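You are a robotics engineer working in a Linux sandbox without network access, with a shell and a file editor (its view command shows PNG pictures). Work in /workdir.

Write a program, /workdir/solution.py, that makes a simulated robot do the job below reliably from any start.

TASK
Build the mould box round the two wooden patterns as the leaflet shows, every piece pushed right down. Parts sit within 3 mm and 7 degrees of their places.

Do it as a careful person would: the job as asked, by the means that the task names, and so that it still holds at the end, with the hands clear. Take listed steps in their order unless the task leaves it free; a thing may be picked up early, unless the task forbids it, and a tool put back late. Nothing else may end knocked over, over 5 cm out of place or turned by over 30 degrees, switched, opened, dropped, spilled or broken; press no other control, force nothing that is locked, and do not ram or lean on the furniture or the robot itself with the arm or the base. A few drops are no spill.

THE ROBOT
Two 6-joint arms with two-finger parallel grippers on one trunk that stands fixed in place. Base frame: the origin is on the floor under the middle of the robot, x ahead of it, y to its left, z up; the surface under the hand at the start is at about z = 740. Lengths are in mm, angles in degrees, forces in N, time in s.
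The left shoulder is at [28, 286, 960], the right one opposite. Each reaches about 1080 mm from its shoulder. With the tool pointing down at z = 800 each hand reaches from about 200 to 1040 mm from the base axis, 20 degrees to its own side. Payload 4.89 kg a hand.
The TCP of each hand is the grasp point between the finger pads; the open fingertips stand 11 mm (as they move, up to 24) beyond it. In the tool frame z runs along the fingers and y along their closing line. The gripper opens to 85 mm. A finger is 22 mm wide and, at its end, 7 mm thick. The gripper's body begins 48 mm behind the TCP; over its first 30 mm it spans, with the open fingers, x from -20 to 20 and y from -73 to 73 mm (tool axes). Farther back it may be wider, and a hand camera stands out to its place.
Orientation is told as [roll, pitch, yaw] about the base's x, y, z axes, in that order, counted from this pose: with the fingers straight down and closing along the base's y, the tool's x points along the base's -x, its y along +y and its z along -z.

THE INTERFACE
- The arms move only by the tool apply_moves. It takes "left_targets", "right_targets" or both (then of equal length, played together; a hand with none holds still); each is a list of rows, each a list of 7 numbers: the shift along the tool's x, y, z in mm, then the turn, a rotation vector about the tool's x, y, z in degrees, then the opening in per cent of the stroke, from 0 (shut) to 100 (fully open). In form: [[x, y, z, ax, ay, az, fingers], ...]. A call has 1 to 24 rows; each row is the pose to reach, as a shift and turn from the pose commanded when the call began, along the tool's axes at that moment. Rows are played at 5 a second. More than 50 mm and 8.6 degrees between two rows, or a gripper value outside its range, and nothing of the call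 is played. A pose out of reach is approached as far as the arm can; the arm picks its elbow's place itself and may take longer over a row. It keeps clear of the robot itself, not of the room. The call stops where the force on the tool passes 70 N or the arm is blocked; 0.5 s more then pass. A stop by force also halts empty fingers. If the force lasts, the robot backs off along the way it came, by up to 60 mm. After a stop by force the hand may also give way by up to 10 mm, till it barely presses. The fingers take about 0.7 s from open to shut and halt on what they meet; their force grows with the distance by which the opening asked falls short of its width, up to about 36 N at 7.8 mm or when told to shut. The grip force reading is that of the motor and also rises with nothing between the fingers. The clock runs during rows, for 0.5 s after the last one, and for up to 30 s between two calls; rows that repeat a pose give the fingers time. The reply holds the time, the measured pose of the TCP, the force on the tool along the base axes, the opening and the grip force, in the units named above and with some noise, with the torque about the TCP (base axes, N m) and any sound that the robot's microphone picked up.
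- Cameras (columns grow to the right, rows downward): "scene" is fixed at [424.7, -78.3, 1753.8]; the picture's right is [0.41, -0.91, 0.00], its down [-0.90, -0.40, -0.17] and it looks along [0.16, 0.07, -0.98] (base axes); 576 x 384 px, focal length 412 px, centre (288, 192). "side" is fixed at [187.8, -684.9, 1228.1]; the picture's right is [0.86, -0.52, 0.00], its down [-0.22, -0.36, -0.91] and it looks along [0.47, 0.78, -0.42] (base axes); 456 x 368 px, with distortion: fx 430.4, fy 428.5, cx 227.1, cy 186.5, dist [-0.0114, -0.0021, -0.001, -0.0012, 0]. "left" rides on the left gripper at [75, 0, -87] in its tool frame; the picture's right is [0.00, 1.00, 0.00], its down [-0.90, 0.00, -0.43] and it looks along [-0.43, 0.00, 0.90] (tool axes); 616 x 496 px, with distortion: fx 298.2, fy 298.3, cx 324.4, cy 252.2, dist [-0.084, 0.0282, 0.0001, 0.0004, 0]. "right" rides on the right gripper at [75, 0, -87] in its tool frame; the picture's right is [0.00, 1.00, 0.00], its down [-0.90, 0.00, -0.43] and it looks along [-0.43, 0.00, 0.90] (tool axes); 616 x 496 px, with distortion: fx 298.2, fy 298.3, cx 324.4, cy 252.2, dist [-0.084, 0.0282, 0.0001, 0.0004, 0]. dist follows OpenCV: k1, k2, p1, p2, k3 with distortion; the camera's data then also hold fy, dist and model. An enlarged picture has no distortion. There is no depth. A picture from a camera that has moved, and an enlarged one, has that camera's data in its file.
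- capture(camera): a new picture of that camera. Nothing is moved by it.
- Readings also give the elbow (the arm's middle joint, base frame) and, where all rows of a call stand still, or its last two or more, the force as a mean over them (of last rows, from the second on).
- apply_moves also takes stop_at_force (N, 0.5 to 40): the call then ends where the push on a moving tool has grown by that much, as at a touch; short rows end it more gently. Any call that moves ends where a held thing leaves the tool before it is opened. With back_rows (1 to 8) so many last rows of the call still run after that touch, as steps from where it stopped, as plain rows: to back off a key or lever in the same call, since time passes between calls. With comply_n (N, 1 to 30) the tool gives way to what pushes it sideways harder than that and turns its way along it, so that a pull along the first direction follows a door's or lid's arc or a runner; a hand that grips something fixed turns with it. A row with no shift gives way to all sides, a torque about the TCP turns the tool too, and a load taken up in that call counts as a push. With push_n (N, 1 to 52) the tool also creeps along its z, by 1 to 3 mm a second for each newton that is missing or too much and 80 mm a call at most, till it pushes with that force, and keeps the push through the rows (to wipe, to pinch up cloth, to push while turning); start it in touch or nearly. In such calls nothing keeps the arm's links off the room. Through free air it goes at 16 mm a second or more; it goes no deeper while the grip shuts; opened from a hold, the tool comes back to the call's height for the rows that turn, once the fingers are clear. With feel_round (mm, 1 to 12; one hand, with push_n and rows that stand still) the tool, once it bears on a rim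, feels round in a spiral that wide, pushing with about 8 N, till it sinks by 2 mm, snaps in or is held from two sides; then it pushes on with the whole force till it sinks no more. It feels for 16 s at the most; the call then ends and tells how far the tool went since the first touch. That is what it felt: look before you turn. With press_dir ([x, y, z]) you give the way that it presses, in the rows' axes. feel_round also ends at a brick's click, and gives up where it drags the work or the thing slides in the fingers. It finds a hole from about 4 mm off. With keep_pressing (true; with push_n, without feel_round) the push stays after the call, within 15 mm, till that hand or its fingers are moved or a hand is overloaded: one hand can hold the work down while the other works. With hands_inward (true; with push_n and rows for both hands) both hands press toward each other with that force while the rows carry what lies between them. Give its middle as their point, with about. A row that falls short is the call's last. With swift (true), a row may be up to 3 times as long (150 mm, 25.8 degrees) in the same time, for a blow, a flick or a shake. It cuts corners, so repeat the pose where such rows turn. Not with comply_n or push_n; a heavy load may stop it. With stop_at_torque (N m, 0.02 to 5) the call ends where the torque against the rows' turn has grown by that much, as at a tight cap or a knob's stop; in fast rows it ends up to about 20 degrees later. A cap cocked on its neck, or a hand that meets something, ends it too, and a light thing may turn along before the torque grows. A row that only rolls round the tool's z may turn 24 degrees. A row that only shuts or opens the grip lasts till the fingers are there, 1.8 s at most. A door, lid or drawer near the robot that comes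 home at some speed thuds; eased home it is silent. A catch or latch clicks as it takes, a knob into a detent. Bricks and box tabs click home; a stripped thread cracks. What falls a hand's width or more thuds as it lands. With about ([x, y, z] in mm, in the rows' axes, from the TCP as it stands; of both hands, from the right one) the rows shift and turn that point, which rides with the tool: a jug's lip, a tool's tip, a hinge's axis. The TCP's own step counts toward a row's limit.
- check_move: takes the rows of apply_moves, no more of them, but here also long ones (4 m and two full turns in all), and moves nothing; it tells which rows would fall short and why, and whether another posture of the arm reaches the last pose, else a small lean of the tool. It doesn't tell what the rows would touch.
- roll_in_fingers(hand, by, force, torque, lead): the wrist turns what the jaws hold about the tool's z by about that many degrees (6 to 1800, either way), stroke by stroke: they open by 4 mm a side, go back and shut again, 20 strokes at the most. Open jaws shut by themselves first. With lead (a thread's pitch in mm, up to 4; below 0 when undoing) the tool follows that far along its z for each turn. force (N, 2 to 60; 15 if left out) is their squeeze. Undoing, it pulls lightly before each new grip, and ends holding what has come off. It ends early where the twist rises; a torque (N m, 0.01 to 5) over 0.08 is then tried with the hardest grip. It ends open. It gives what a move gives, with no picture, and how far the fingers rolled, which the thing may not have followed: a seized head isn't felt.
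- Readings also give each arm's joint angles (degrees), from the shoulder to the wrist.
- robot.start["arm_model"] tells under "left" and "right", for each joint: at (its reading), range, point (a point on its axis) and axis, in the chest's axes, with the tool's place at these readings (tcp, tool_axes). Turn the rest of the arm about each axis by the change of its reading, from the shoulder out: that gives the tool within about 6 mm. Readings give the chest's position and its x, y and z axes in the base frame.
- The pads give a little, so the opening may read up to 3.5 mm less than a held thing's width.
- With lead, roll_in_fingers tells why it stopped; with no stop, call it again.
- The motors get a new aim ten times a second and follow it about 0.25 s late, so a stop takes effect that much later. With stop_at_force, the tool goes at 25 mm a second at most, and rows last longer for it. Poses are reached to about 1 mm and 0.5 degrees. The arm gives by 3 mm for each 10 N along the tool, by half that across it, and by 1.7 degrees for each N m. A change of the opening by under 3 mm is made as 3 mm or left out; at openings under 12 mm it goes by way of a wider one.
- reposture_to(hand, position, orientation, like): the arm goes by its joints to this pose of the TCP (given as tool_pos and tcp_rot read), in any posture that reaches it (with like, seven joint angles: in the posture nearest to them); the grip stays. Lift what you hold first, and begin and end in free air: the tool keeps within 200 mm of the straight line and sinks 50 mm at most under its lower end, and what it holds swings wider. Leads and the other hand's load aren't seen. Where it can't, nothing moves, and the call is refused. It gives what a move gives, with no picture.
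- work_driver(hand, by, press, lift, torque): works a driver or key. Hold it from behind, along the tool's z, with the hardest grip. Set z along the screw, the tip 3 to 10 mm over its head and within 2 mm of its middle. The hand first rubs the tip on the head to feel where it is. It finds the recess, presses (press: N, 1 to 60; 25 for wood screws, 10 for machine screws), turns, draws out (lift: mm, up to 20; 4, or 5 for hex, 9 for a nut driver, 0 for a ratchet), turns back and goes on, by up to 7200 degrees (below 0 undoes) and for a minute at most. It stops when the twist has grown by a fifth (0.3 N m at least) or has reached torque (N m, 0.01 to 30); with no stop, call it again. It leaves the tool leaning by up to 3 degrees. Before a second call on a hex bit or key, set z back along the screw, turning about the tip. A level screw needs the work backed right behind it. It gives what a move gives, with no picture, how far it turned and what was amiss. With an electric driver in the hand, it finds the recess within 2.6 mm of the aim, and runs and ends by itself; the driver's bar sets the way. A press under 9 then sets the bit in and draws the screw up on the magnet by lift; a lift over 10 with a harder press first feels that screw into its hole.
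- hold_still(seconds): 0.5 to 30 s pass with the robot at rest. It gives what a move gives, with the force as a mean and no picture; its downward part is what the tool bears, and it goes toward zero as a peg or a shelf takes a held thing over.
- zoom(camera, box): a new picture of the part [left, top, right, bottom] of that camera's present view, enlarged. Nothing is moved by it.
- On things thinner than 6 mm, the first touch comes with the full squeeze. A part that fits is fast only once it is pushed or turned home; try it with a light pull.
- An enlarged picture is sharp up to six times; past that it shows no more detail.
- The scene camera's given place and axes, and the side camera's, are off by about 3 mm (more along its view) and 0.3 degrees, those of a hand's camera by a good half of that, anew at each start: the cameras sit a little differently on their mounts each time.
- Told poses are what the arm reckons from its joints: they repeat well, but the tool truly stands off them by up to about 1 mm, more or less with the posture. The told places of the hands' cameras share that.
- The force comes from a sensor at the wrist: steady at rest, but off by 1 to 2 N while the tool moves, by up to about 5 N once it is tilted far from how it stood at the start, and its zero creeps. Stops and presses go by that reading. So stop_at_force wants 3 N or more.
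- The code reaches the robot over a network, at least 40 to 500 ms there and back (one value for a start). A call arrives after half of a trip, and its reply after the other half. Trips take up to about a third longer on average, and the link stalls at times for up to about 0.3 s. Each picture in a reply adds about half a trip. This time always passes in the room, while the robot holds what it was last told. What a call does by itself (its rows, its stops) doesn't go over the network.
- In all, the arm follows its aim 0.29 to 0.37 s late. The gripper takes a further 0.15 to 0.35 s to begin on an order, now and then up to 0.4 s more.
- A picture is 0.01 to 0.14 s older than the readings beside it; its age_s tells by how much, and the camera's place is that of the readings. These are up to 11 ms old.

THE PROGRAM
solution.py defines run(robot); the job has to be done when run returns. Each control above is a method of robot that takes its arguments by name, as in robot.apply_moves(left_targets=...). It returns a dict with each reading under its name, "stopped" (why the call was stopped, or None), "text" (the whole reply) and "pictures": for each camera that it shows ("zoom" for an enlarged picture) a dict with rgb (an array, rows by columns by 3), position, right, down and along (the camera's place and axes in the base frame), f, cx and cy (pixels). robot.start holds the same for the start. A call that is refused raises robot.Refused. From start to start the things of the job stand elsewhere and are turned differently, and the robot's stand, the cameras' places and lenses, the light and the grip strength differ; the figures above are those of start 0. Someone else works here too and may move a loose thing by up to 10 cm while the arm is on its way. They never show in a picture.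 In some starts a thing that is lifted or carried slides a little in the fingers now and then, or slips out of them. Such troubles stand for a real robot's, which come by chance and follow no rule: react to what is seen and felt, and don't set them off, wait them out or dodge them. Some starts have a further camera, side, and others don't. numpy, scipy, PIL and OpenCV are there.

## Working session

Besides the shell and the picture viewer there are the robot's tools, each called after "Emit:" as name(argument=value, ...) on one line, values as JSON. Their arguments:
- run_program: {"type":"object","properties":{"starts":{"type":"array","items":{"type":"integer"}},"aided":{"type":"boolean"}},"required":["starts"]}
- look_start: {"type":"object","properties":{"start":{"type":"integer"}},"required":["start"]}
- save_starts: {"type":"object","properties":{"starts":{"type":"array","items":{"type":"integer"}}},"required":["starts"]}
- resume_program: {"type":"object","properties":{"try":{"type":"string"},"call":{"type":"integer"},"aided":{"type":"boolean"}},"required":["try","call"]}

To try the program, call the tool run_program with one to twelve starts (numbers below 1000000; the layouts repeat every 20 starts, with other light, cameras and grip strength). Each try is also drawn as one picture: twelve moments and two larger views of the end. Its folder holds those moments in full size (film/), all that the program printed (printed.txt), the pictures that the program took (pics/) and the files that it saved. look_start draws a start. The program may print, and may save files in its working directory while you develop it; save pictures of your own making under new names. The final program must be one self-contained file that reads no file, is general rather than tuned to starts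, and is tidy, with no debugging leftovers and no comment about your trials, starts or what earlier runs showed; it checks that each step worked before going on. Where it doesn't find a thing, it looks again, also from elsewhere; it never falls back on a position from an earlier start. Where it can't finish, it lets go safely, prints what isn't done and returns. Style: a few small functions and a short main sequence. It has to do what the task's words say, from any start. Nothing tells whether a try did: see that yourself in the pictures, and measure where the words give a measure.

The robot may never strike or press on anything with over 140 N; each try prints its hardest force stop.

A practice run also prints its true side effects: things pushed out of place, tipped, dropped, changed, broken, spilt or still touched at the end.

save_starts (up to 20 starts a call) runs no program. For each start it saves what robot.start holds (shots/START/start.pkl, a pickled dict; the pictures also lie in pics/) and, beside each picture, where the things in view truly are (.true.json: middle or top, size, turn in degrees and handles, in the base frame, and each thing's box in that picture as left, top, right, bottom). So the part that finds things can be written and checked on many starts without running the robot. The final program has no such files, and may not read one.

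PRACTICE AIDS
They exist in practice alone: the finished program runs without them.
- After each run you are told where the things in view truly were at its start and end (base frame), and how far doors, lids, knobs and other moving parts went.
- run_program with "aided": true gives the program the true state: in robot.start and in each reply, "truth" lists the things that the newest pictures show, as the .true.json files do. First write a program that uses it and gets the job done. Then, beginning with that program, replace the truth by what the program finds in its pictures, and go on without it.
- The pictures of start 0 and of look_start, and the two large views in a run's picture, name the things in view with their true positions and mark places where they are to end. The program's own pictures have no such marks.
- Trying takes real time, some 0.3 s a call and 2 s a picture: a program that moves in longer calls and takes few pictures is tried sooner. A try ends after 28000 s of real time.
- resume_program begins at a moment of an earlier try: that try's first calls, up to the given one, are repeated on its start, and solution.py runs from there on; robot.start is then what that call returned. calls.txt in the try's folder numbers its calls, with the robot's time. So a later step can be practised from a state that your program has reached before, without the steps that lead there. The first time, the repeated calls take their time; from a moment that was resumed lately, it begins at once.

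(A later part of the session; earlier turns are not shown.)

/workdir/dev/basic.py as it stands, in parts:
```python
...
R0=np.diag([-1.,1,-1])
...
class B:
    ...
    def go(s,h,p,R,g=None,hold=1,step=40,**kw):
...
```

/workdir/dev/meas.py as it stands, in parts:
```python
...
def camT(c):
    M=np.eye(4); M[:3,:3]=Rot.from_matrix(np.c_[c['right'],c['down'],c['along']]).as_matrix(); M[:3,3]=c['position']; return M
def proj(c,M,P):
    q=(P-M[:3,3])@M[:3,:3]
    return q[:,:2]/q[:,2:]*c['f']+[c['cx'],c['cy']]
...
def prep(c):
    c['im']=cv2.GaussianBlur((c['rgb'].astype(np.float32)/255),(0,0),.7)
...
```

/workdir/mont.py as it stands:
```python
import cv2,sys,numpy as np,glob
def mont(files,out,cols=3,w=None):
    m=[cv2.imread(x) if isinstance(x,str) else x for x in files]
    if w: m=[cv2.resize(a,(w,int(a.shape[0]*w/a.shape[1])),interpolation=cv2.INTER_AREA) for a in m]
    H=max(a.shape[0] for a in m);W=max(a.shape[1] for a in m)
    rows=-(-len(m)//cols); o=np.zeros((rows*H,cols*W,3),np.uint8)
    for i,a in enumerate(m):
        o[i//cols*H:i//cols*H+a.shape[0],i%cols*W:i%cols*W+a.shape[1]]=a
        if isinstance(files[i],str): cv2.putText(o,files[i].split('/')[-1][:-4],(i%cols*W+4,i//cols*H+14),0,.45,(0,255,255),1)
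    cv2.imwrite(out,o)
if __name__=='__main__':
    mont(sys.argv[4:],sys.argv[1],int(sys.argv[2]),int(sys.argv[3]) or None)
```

View /tmp/a.png

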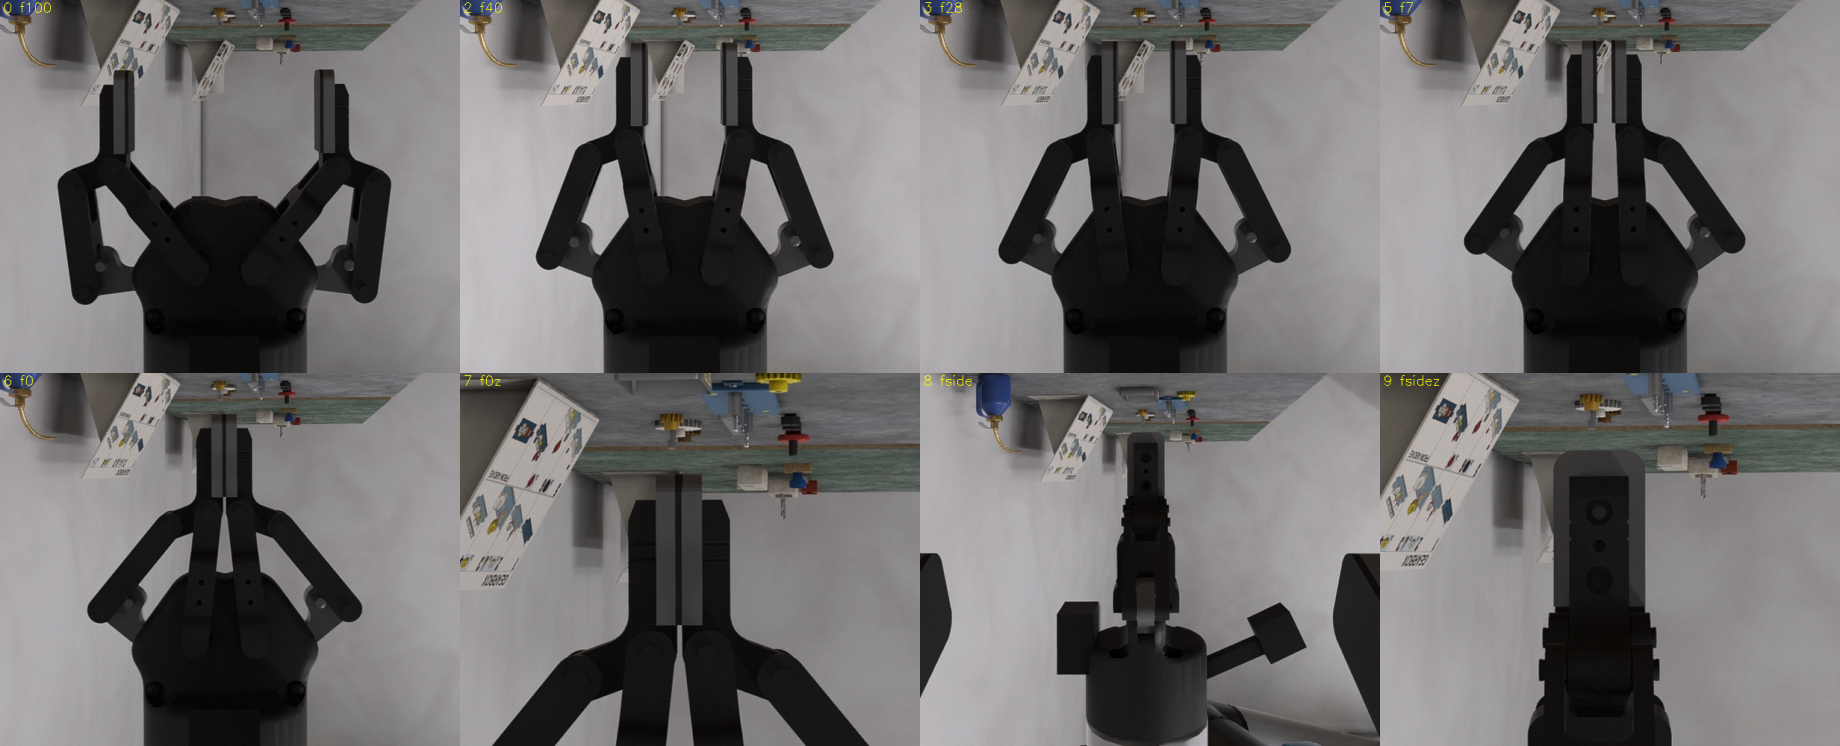

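View /tmp/b.png

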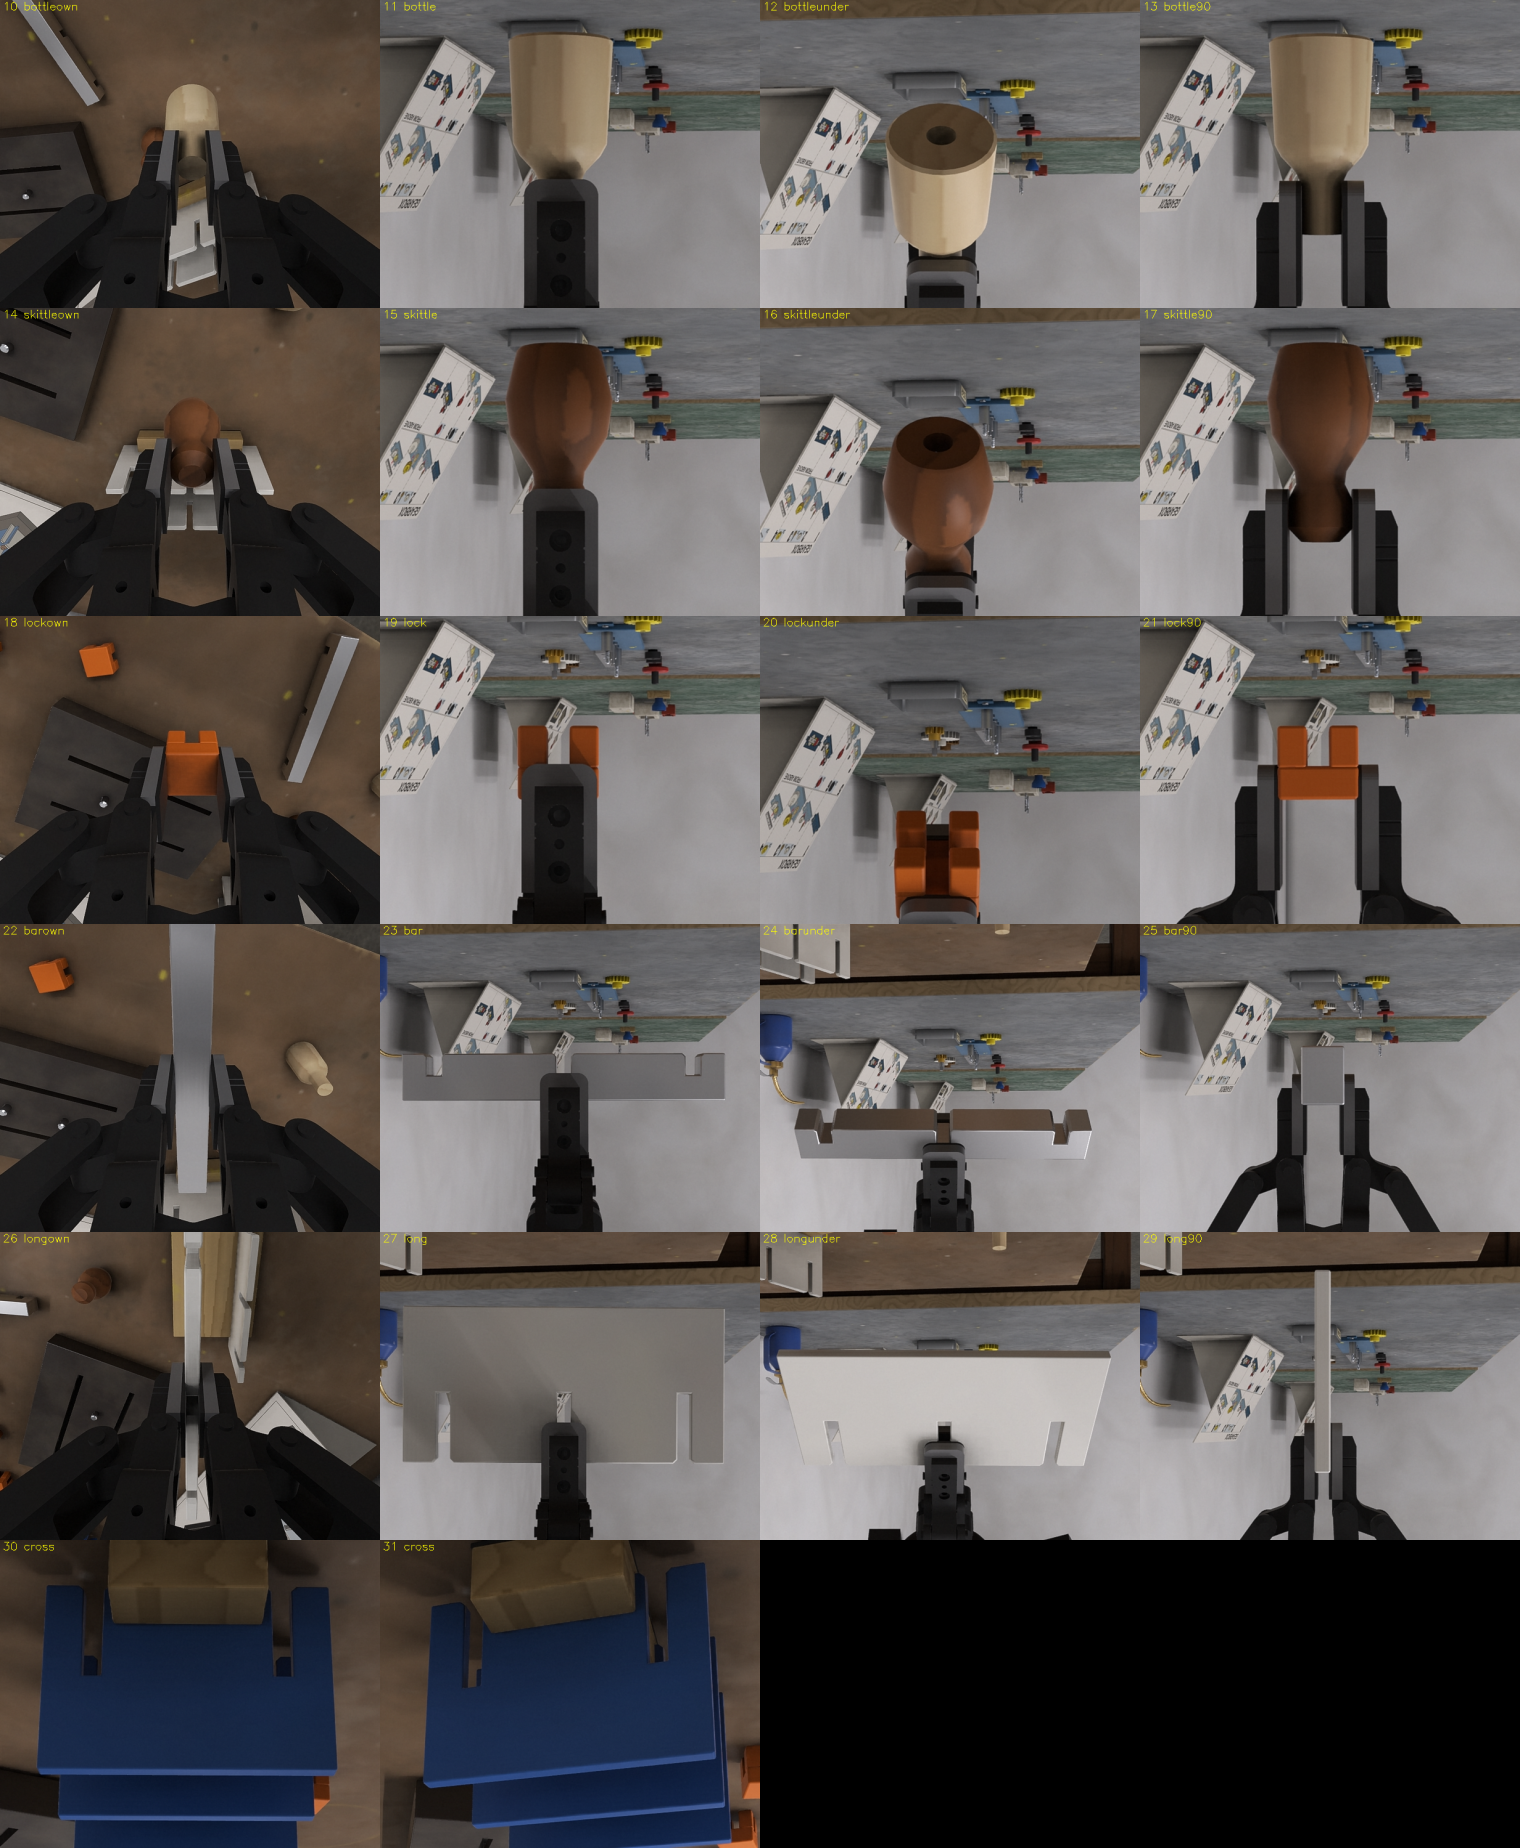

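```bash
cd /workdir; cat > /tmp/a.py <<'E'
import sys; sys.path[:0]=['.','dev']
from meas import *
from mont import mont
np.set_printoptions(precision=2,suppress=True,linewidth=200)
L=pickle.load(open('runs/006_start0/geo.pkl','rb'))
for c in L: prep(c); c['M']=camT(c)
def ortho(c,o,ex,ey,x0,x1,y0,y1,k,step=5):
    X,Y=np.meshgrid(np.arange(x0,x1,1/k),np.arange(y1,y0,-1/k))
    P=np.array(o)+X.ravel()[:,None]*np.array(ex)+Y.ravel()[:,None]*np.array(ey)
    uv=proj(c,c['M'],P).astype('f4')
    m=cv2.remap(cv2.cvtColor(c['rgb'],cv2.COLOR_RGB2BGR),uv[:,0].reshape(X.shape),uv[:,1].reshape(X.shape),cv2.INTER_CUBIC)
    m=(255*(m/255.)**.7).astype('u1'); g=m.copy()
    for x in range(x0,x1,step):
        cv2.line(g,(int((x-x0)*k),0),(int((x-x0)*k),m.shape[0]),(0,255,0),1); cv2.putText(m,str(x),(int((x-x0)*k)+1,10),0,.35,(0,255,255)) if x%10==0 else 0
    for y in range(y0,y1,step):
        cv2.line(g,(0,int((y1-y)*k)),(m.shape[1],int((y1-y)*k)),(0,255,0),1); cv2.putText(m,str(y),(0,int((y1-y)*k)-1),0,.35,(0,255,255)) if y%10==0 else 0
    return cv2.addWeighted(m,.8,g,.2,0)
tp=lambda i:np.array(L[i]['read']['left_tool_pos'])
X,Z=[1,0,0],[0,0,1]
mont([ortho(L[13],tp(13),X,Z,-25,25,-75,0,12),ortho(L[17],tp(17),X,Z,-25,25,-75,0,12),ortho(L[21],tp(21)+[0,-12,0],X,Z,-25,25,-45,30,12)],'/tmp/a.png',3)
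mont([ortho(L[23],tp(23)+[0,-8,0],X,Z,-85,85,-45,0,10),ortho(L[27],tp(27)+[0,-3,0],X,Z,-85,85,-90,5,10)],'/tmp/b.png',1)
mont([ortho(L[i],tp(i),X,Z,-80,80,-30,100,4,10) for i in (0,1,2,3,6)]+[ortho(L[8],tp(8),X,Z,-110,70,-30,130,3.5,10)],'/tmp/c.png',3)
a=np.radians(35); ex=np.array([np.cos(a),np.sin(a),0]); n=np.array([np.sin(a),-np.cos(a),0])
cv2.imwrite('/tmp/d.png',ortho(L[30],np.array([713,-278,746])+3*n,ex,Z,-60,60,-10,80,10))
E
python3 /tmp/a.py
```

```text
(no output)
```

View /tmp/a.png

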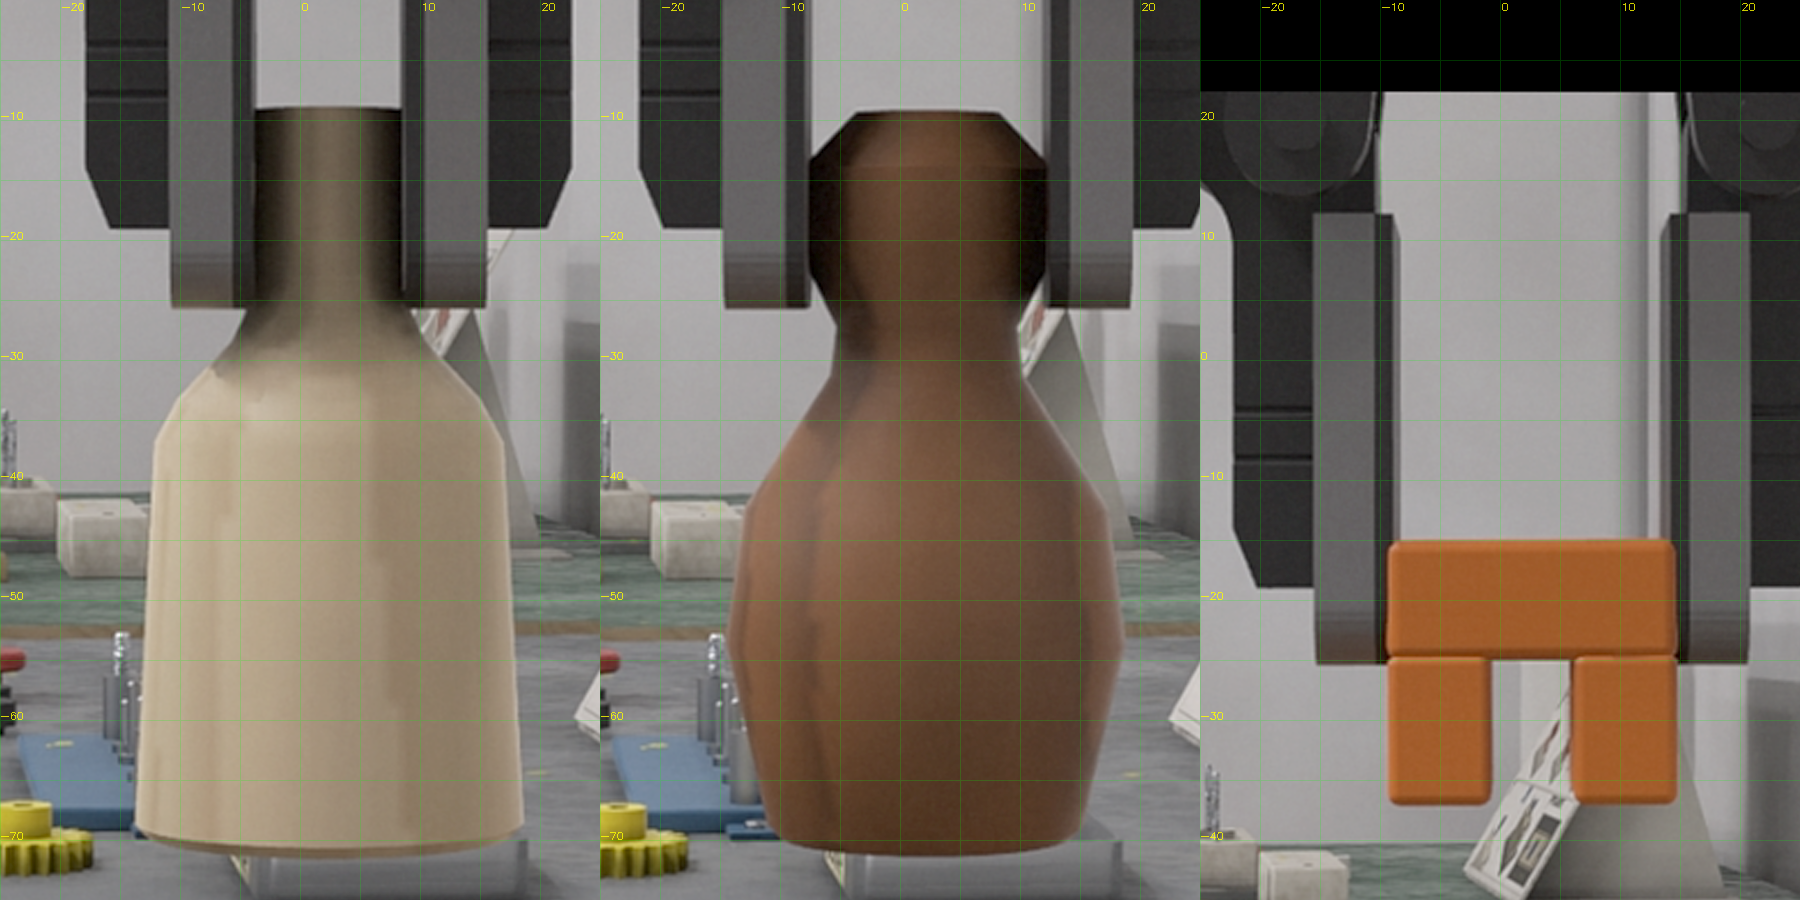

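View /tmp/b.png

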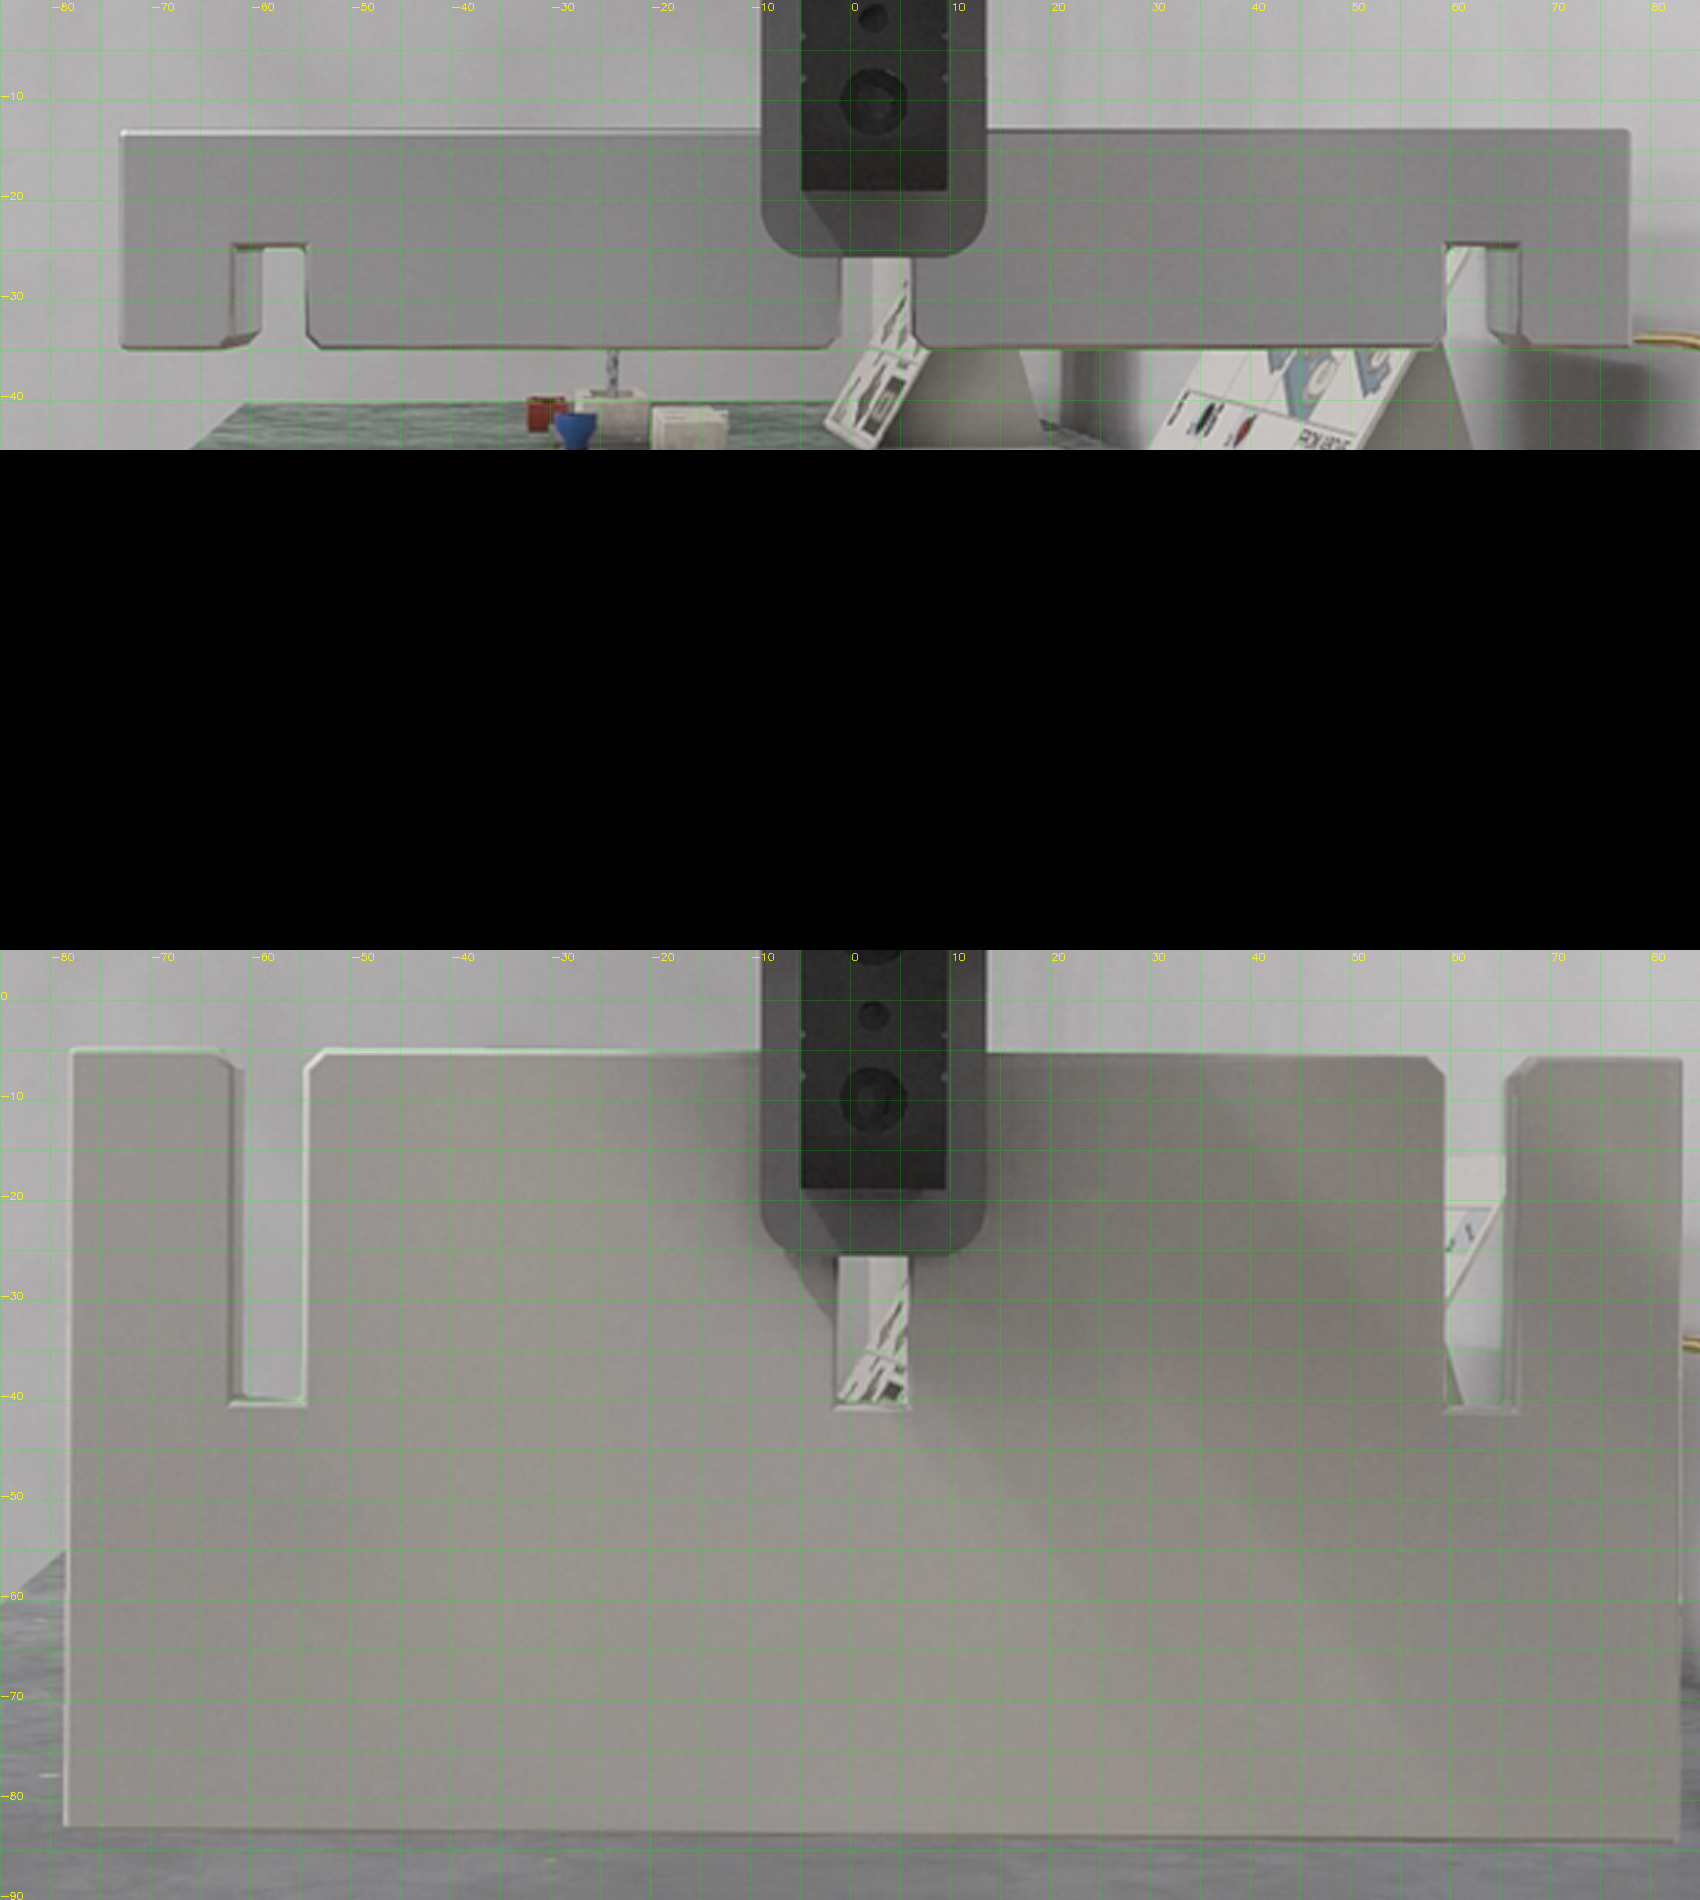

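View /tmp/c.png

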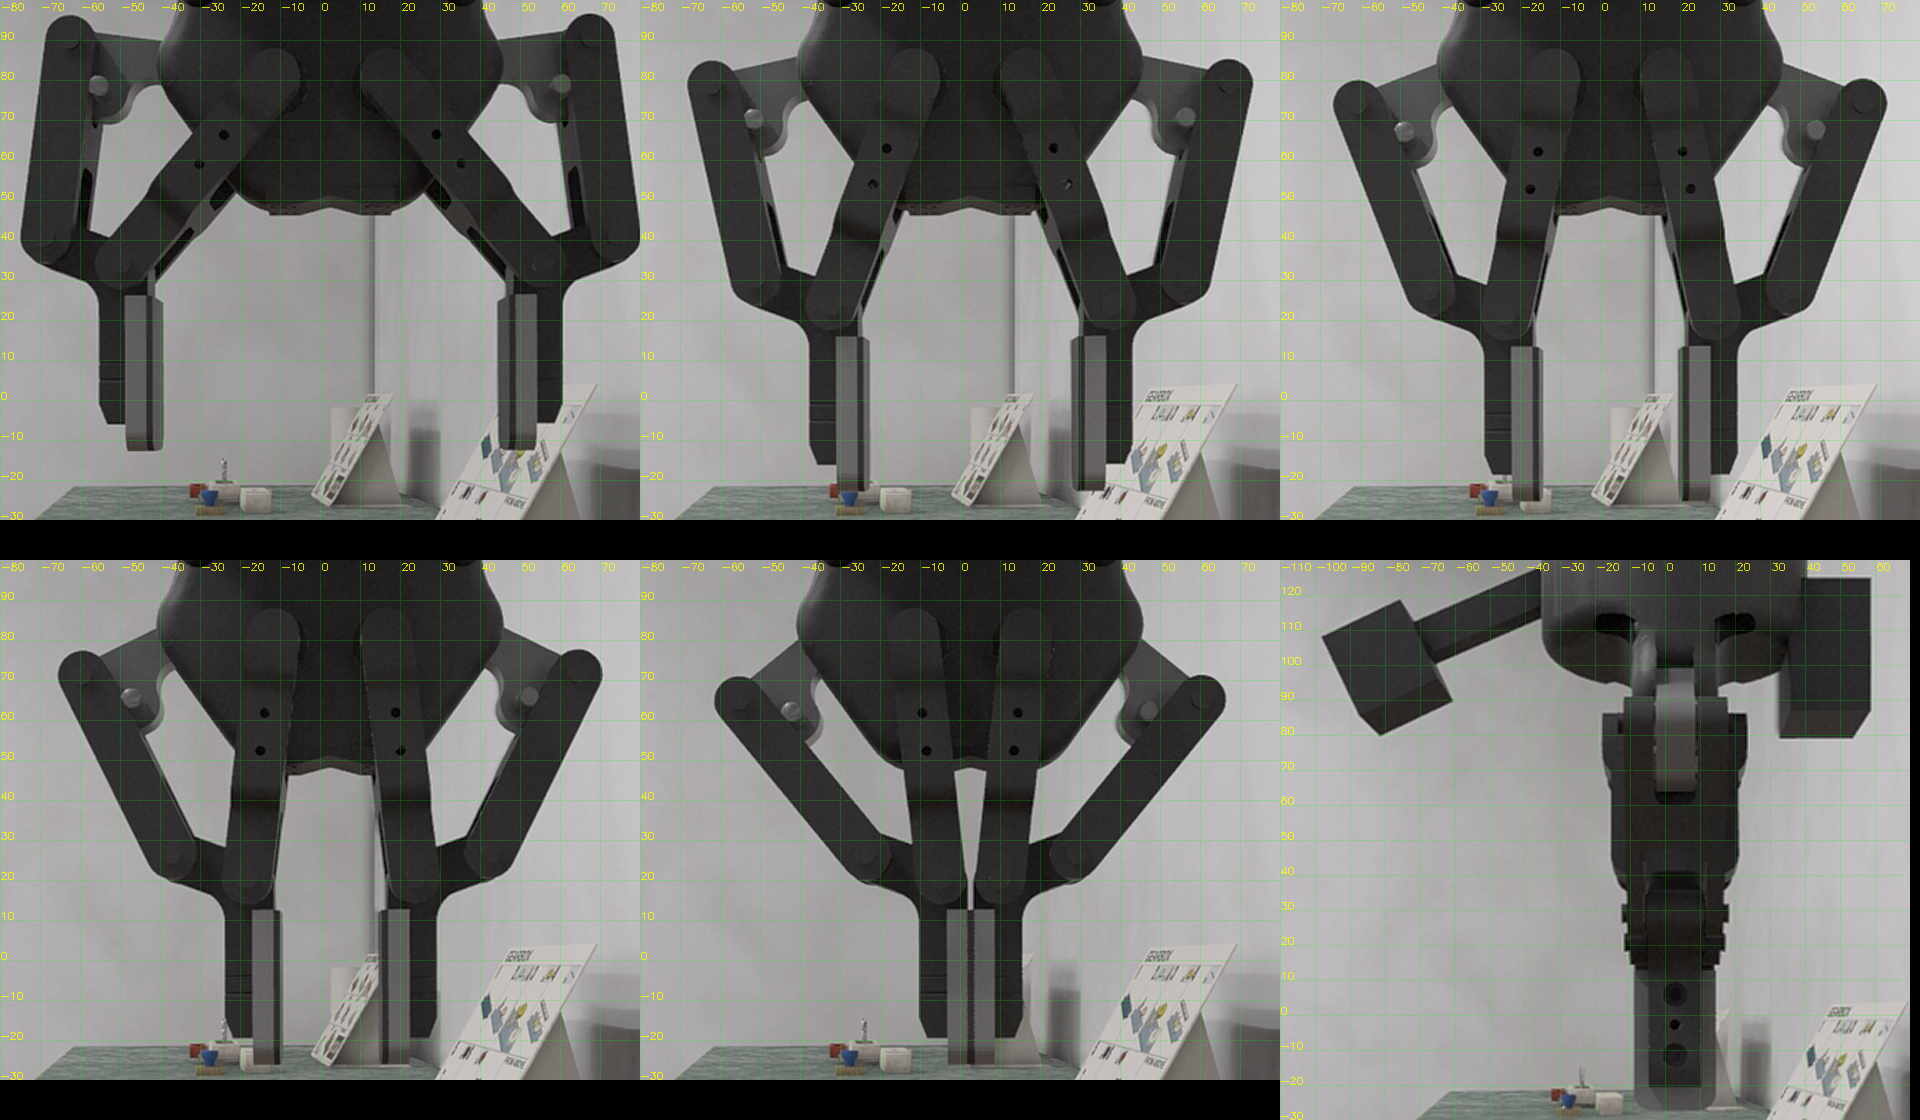

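View /tmp/d.png

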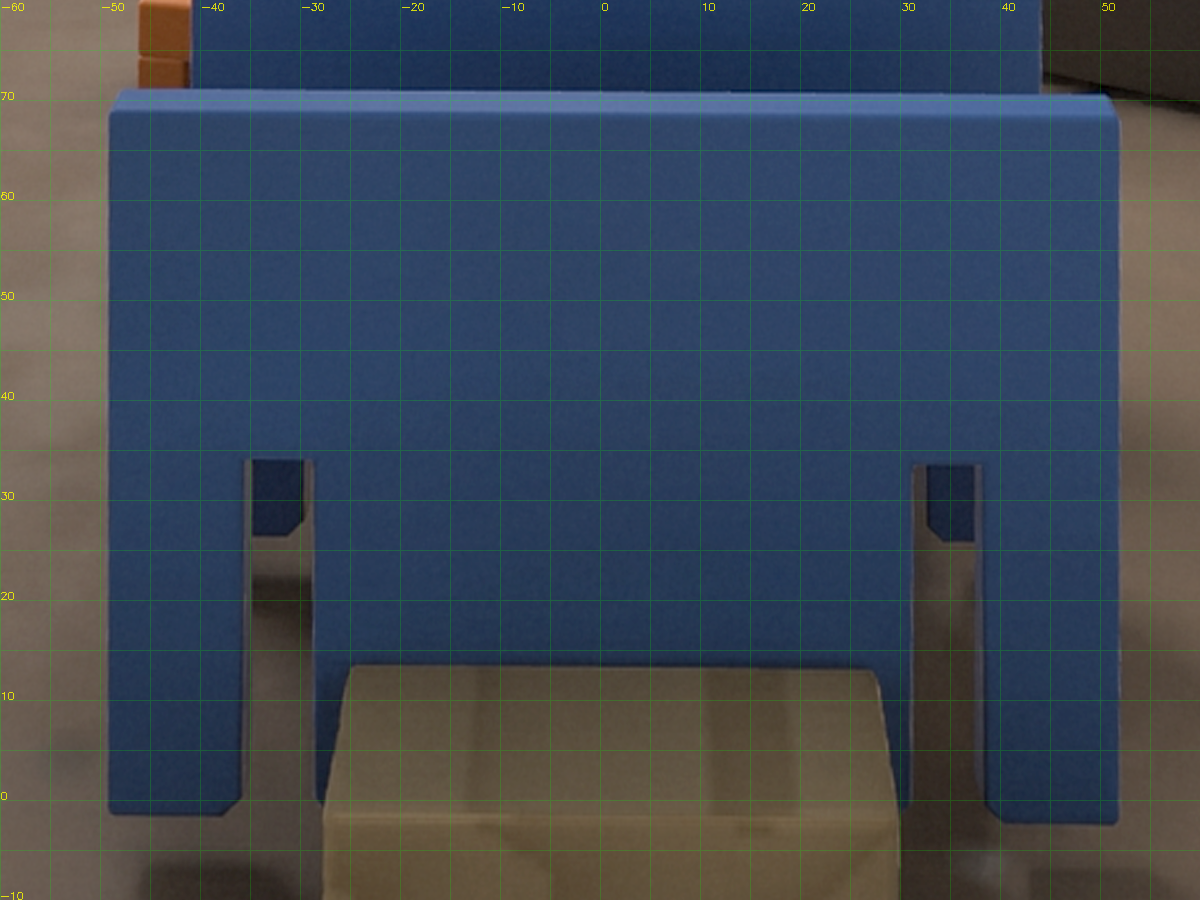

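```bash
cd /workdir; cat dev/basic.py > solution.py; cat >> solution.py <<'E'
def run(robot):
    b=B(robot)
    b.go('left',[640,27,850],R0,0,hold=3)
    def rel(rows,**kw):
        r=robot.apply_moves(left_targets=[[float(v) for v in x]+[0] for x in rows],**kw)
        print(len(rows),rows[-1],kw,'|',r['time_s'],r['stopped'],r['left_tool_pos'],r['left_tcp_rot'],r['left_wrist_force'],r['left_ft_torque']); return r
    rel([[0]*6]); rel([[0]*6])
    for d in (.3,.3,.3,.3,-.3,-.3,-.3,-.3): rel([[d,0,0,0,0,0]])
    for d in (.3,.3,.3,.3,-.3,-.3,-.3,-.3): rel([[0,d,0,0,0,0]])
    for d in (.15,.15,.15,-.15,-.15,-.15): rel([[0,0,0,0,0,d]])
    for d in (.15,.15,.15,-.15,-.15,-.15): rel([[0,0,0,0,d,0]])
    for d in (2,2,2,-2,-2,-2): rel([[0,0,d,0,0,0]])
    rel([[0,0,25,0,0,0],[0,0,50,0,0,0]])
    r=rel([[0,0,k*2,0,0,0] for k in range(1,12)],stop_at_force=5); print(r['text'][:300])
    rel([[0]*6]);rel([[0,0,-1,0,0,0]]);rel([[0,0,-1,0,0,0]]);rel([[0,0,-2,0,0,0]])
    r=rel([[0,0,k*1,0,0,0] for k in range(1,22)],stop_at_force=20); print(r['text'][:300])
    rel([[0]*6]);rel([[0,0,-1,0,0,0]]);rel([[0,0,-1,0,0,0]]);rel([[0,0,-2,0,0,0]])
    r=rel([[0]*6]*8,push_n=15); print(r['text'][:300])
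    rel([[0]*6]);rel([[0,0,-1,0,0,0]]);rel([[0,0,-1,0,0,0]]);rel([[0,0,-2,0,0,0]])
    rel([[0,0,-40,0,0,0],[0,0,-80,0,0,0],[0,0,-120,0,0,0]])
    r=robot.check_move(left_targets=[[420,380,0,0,0,0,100],[-900,0,0,0,0,0,100]]); print(r)
    r=robot.check_move(left_targets=[[0,0,0,0,0,100,100],[0,0,0,0,0,200,100]]); print(r)
    r=rel([[k*20,k*17,0,0,0,0] for k in range(1,25)]); print(r['text'][:400], r.keys())
E
```

```text
(no output)
```

Emit:
run_program(starts=[0])

```text
start 0: the program ran to its end; ended at 64 s after 57 calls; force stops 0; side effects: none; picture: runs/007_start0/film.png
truly, at the start (base frame, mm): mould box base middle [640.0, 27.0, 758.0], turned -84.0 degrees; bottle pattern middle [468.0, 259.0, 770.0], turned -3.0 degrees; skittle pattern middle [570.0, 216.0, 770.0], turned -24.0 degrees; long wall middle [661.0, 267.0, 785.0], turned -60.0 degrees; long wall middle [703.0, 290.0, 785.0], turned -60.0 degrees; cross wall middle [660.0, -202.0, 781.0], turned 35.0 degrees; cross wall middle [687.0, -240.0, 781.0], turned 35.0 degrees; cross wall middle [713.0, -278.0, 781.0], turned 35.0 degrees; hold-down bar middle [449.0, 121.0, 751.0], turned 25.0 degrees; corner lock middle [516.0, -76.0, 751.0], turned 41.0 degrees; corner lock middle [557.0, -171.0, 751.0], turned 24.0 degrees; corner lock middle [488.0, 3.0, 751.0], turned -56.0 degrees; corner lock middle [478.0, -223.0, 751.0], turned -82.0 degrees; cross wall rack middle [687.0, -240.0, 751.0], turned -55.0 degrees; long wall rack middle [682.0, 278.0, 751.0], turned -60.0 degrees; leaflet middle [929.0, -18.0, 873.0], turned -91.0 degrees
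truly, at the end (base frame, mm): mould box base middle [640.0, 27.0, 758.0], turned -84.0 degrees; bottle pattern middle [468.0, 259.0, 770.0], turned -3.0 degrees; skittle pattern middle [570.0, 216.0, 770.0], turned -24.0 degrees; long wall middle [661.0, 267.0, 785.0], turned -60.0 degrees; long wall middle [703.0, 290.0, 785.0], turned -60.0 degrees; cross wall middle [660.0, -202.0, 781.0], turned 35.0 degrees; cross wall middle [687.0, -240.0, 781.0], turned 35.0 degrees; cross wall middle [713.0, -278.0, 781.0], turned 35.0 degrees; hold-down bar middle [449.0, 121.0, 751.0], turned 25.0 degrees; corner lock middle [516.0, -76.0, 751.0], turned 41.0 degrees; corner lock middle [557.0, -171.0, 751.0], turned 24.0 degrees; corner lock middle [488.0, 3.0, 751.0], turned -56.0 degrees; corner lock middle [478.0, -223.0, 751.0], turned -82.0 degrees; cross wall rack middle [687.0, -240.0, 751.0], turned -55.0 degrees; leaflet middle [929.0, -18.0, 873.0], turned -91.0 degrees; folding rule middle [1049.0, -391.0, 757.0], turned -75.0 degrees
0.04, -0.01]
8 [0, 0, 0, 0, 0, 0] {'push_n': 15} | 53.7 None [640.9, 26.2, 789.8] [0.0, 0.0, 0.1] [-3.9, -0.5, 16.0] [0.07, 0.1, -0.02]
time_s: 53.7
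left_tool_pos: [640.9, 26.2, 789.8]
left_tcp_rot: [0.0, 0.0, 0.1]
left_wrist_force: [-3.9, -0.5, 16.0]
left_mean force: [-3.11, 0.16, 13.83]
left_ft_torque: [0.07, 0.1, -0.02]
left_finger_gap: 0.0
left_gripper_force: 26.6
left_joint angles: [23.1, 41.8, 0.0, 87.0, 128.7, 90.0, 23.2]
lef
1 [0, 0, 0, 0, 0, 0] {} | 54.7 None [640.8, 26.2, 789.8] [0.0, 0.0, 0.1] [-2.7, -0.3, 14.7] [-0.02, 0.18, -0.01]
1 [0, 0, -1, 0, 0, 0] {} | 55.6 None [640.9, 26.2, 789.8] [0.0, 0.0, 0.1] [-2.0, -0.4, 13.3] [-0.02, 0.22, 0.01]
1 [0, 0, -1, 0, 0, 0] {} | 56.6 None [640.9, 26.2, 789.8] [0.0, 0.0, 0.1] [-1.9, -1.1, 10.7] [0.02, 0.13, -0.01]
1 [0, 0, -2, 0, 0, 0] {} | 57.5 None [640.9, 26.2, 789.8] [0.0, 0.0, 0.1] [-1.1, -1.5, 6.4] [-0.04, -0.09, -0.01]
3 [0, 0, -120, 0, 0, 0] {} | 58.9 None [639.9, 27.0, 907.3] [0.1, 0.0, 0.1] [-0.4, -0.6, -0.6] [0.07, -0.06, 0.01]
{'stopped': None, 'text': "left hand would fall short: row 1, 2 (row 1: the arm would meet the robot's body; short by 58.0 mm and 0.0 degrees; no clear posture reaches the last pose from here)", 'left hand would fall short': "row 1, 2 (row 1: the arm would meet the robot's body; short by 58.0 mm and 0.0 degrees; no clear posture reaches the last pose from here)", 'pictures': {}}
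{'stopped': None, 'text': 'every row is in reach', 'every row is in reach': '', 'pictures': {}}
24 [480, 408, 0, 0, 0, 0] {} | 63.9 None [260.6, 348.5, 906.9] [0.1, 0.0, 0.1] [-0.1, 0.1, -0.2] [-0.01, -0.03, -0.02]
time_s: 63.9
left_tool_pos: [260.6, 348.5, 906.9]
left_tcp_rot: [0.1, 0.0, 0.1]
left_wrist_force: [-0.1, 0.1, -0.2]
left_ft_torque: [-0.01, -0.03, -0.02]
left_finger_gap: 0.0
left_gripper_force: 28.3
left_joint angles: [-19.3, -47.7, 0.0, 152.0, 104.4, 90.1, -19.2]
left_elbow: [-233.9, 310.2, 1246.2]
left hand out of reach, approached as far as the arm can: row 20 (row 20: the arm would meet the r dict_keys(['stopped', 'text', 'time_s', 'left_tool_pos', 'left_tcp_rot', 'left_wrist_force', 'left_ft_torque', 'left_finger_gap', 'left_gripper_force', 'left_joint angles', 'left_elbow', 'left hand out of reach, approached as far as the arm can', 'right_tool_pos', 'right_tcp_rot', 'right_wrist_force', 'right_ft_torque', 'right_finger_gap', 'right_gripper_force', 'right_joint angles', 'right_elbow', "left joints allow a turn about the tool's z of", 'chest position', 'chest axes', 'pictures'])
```

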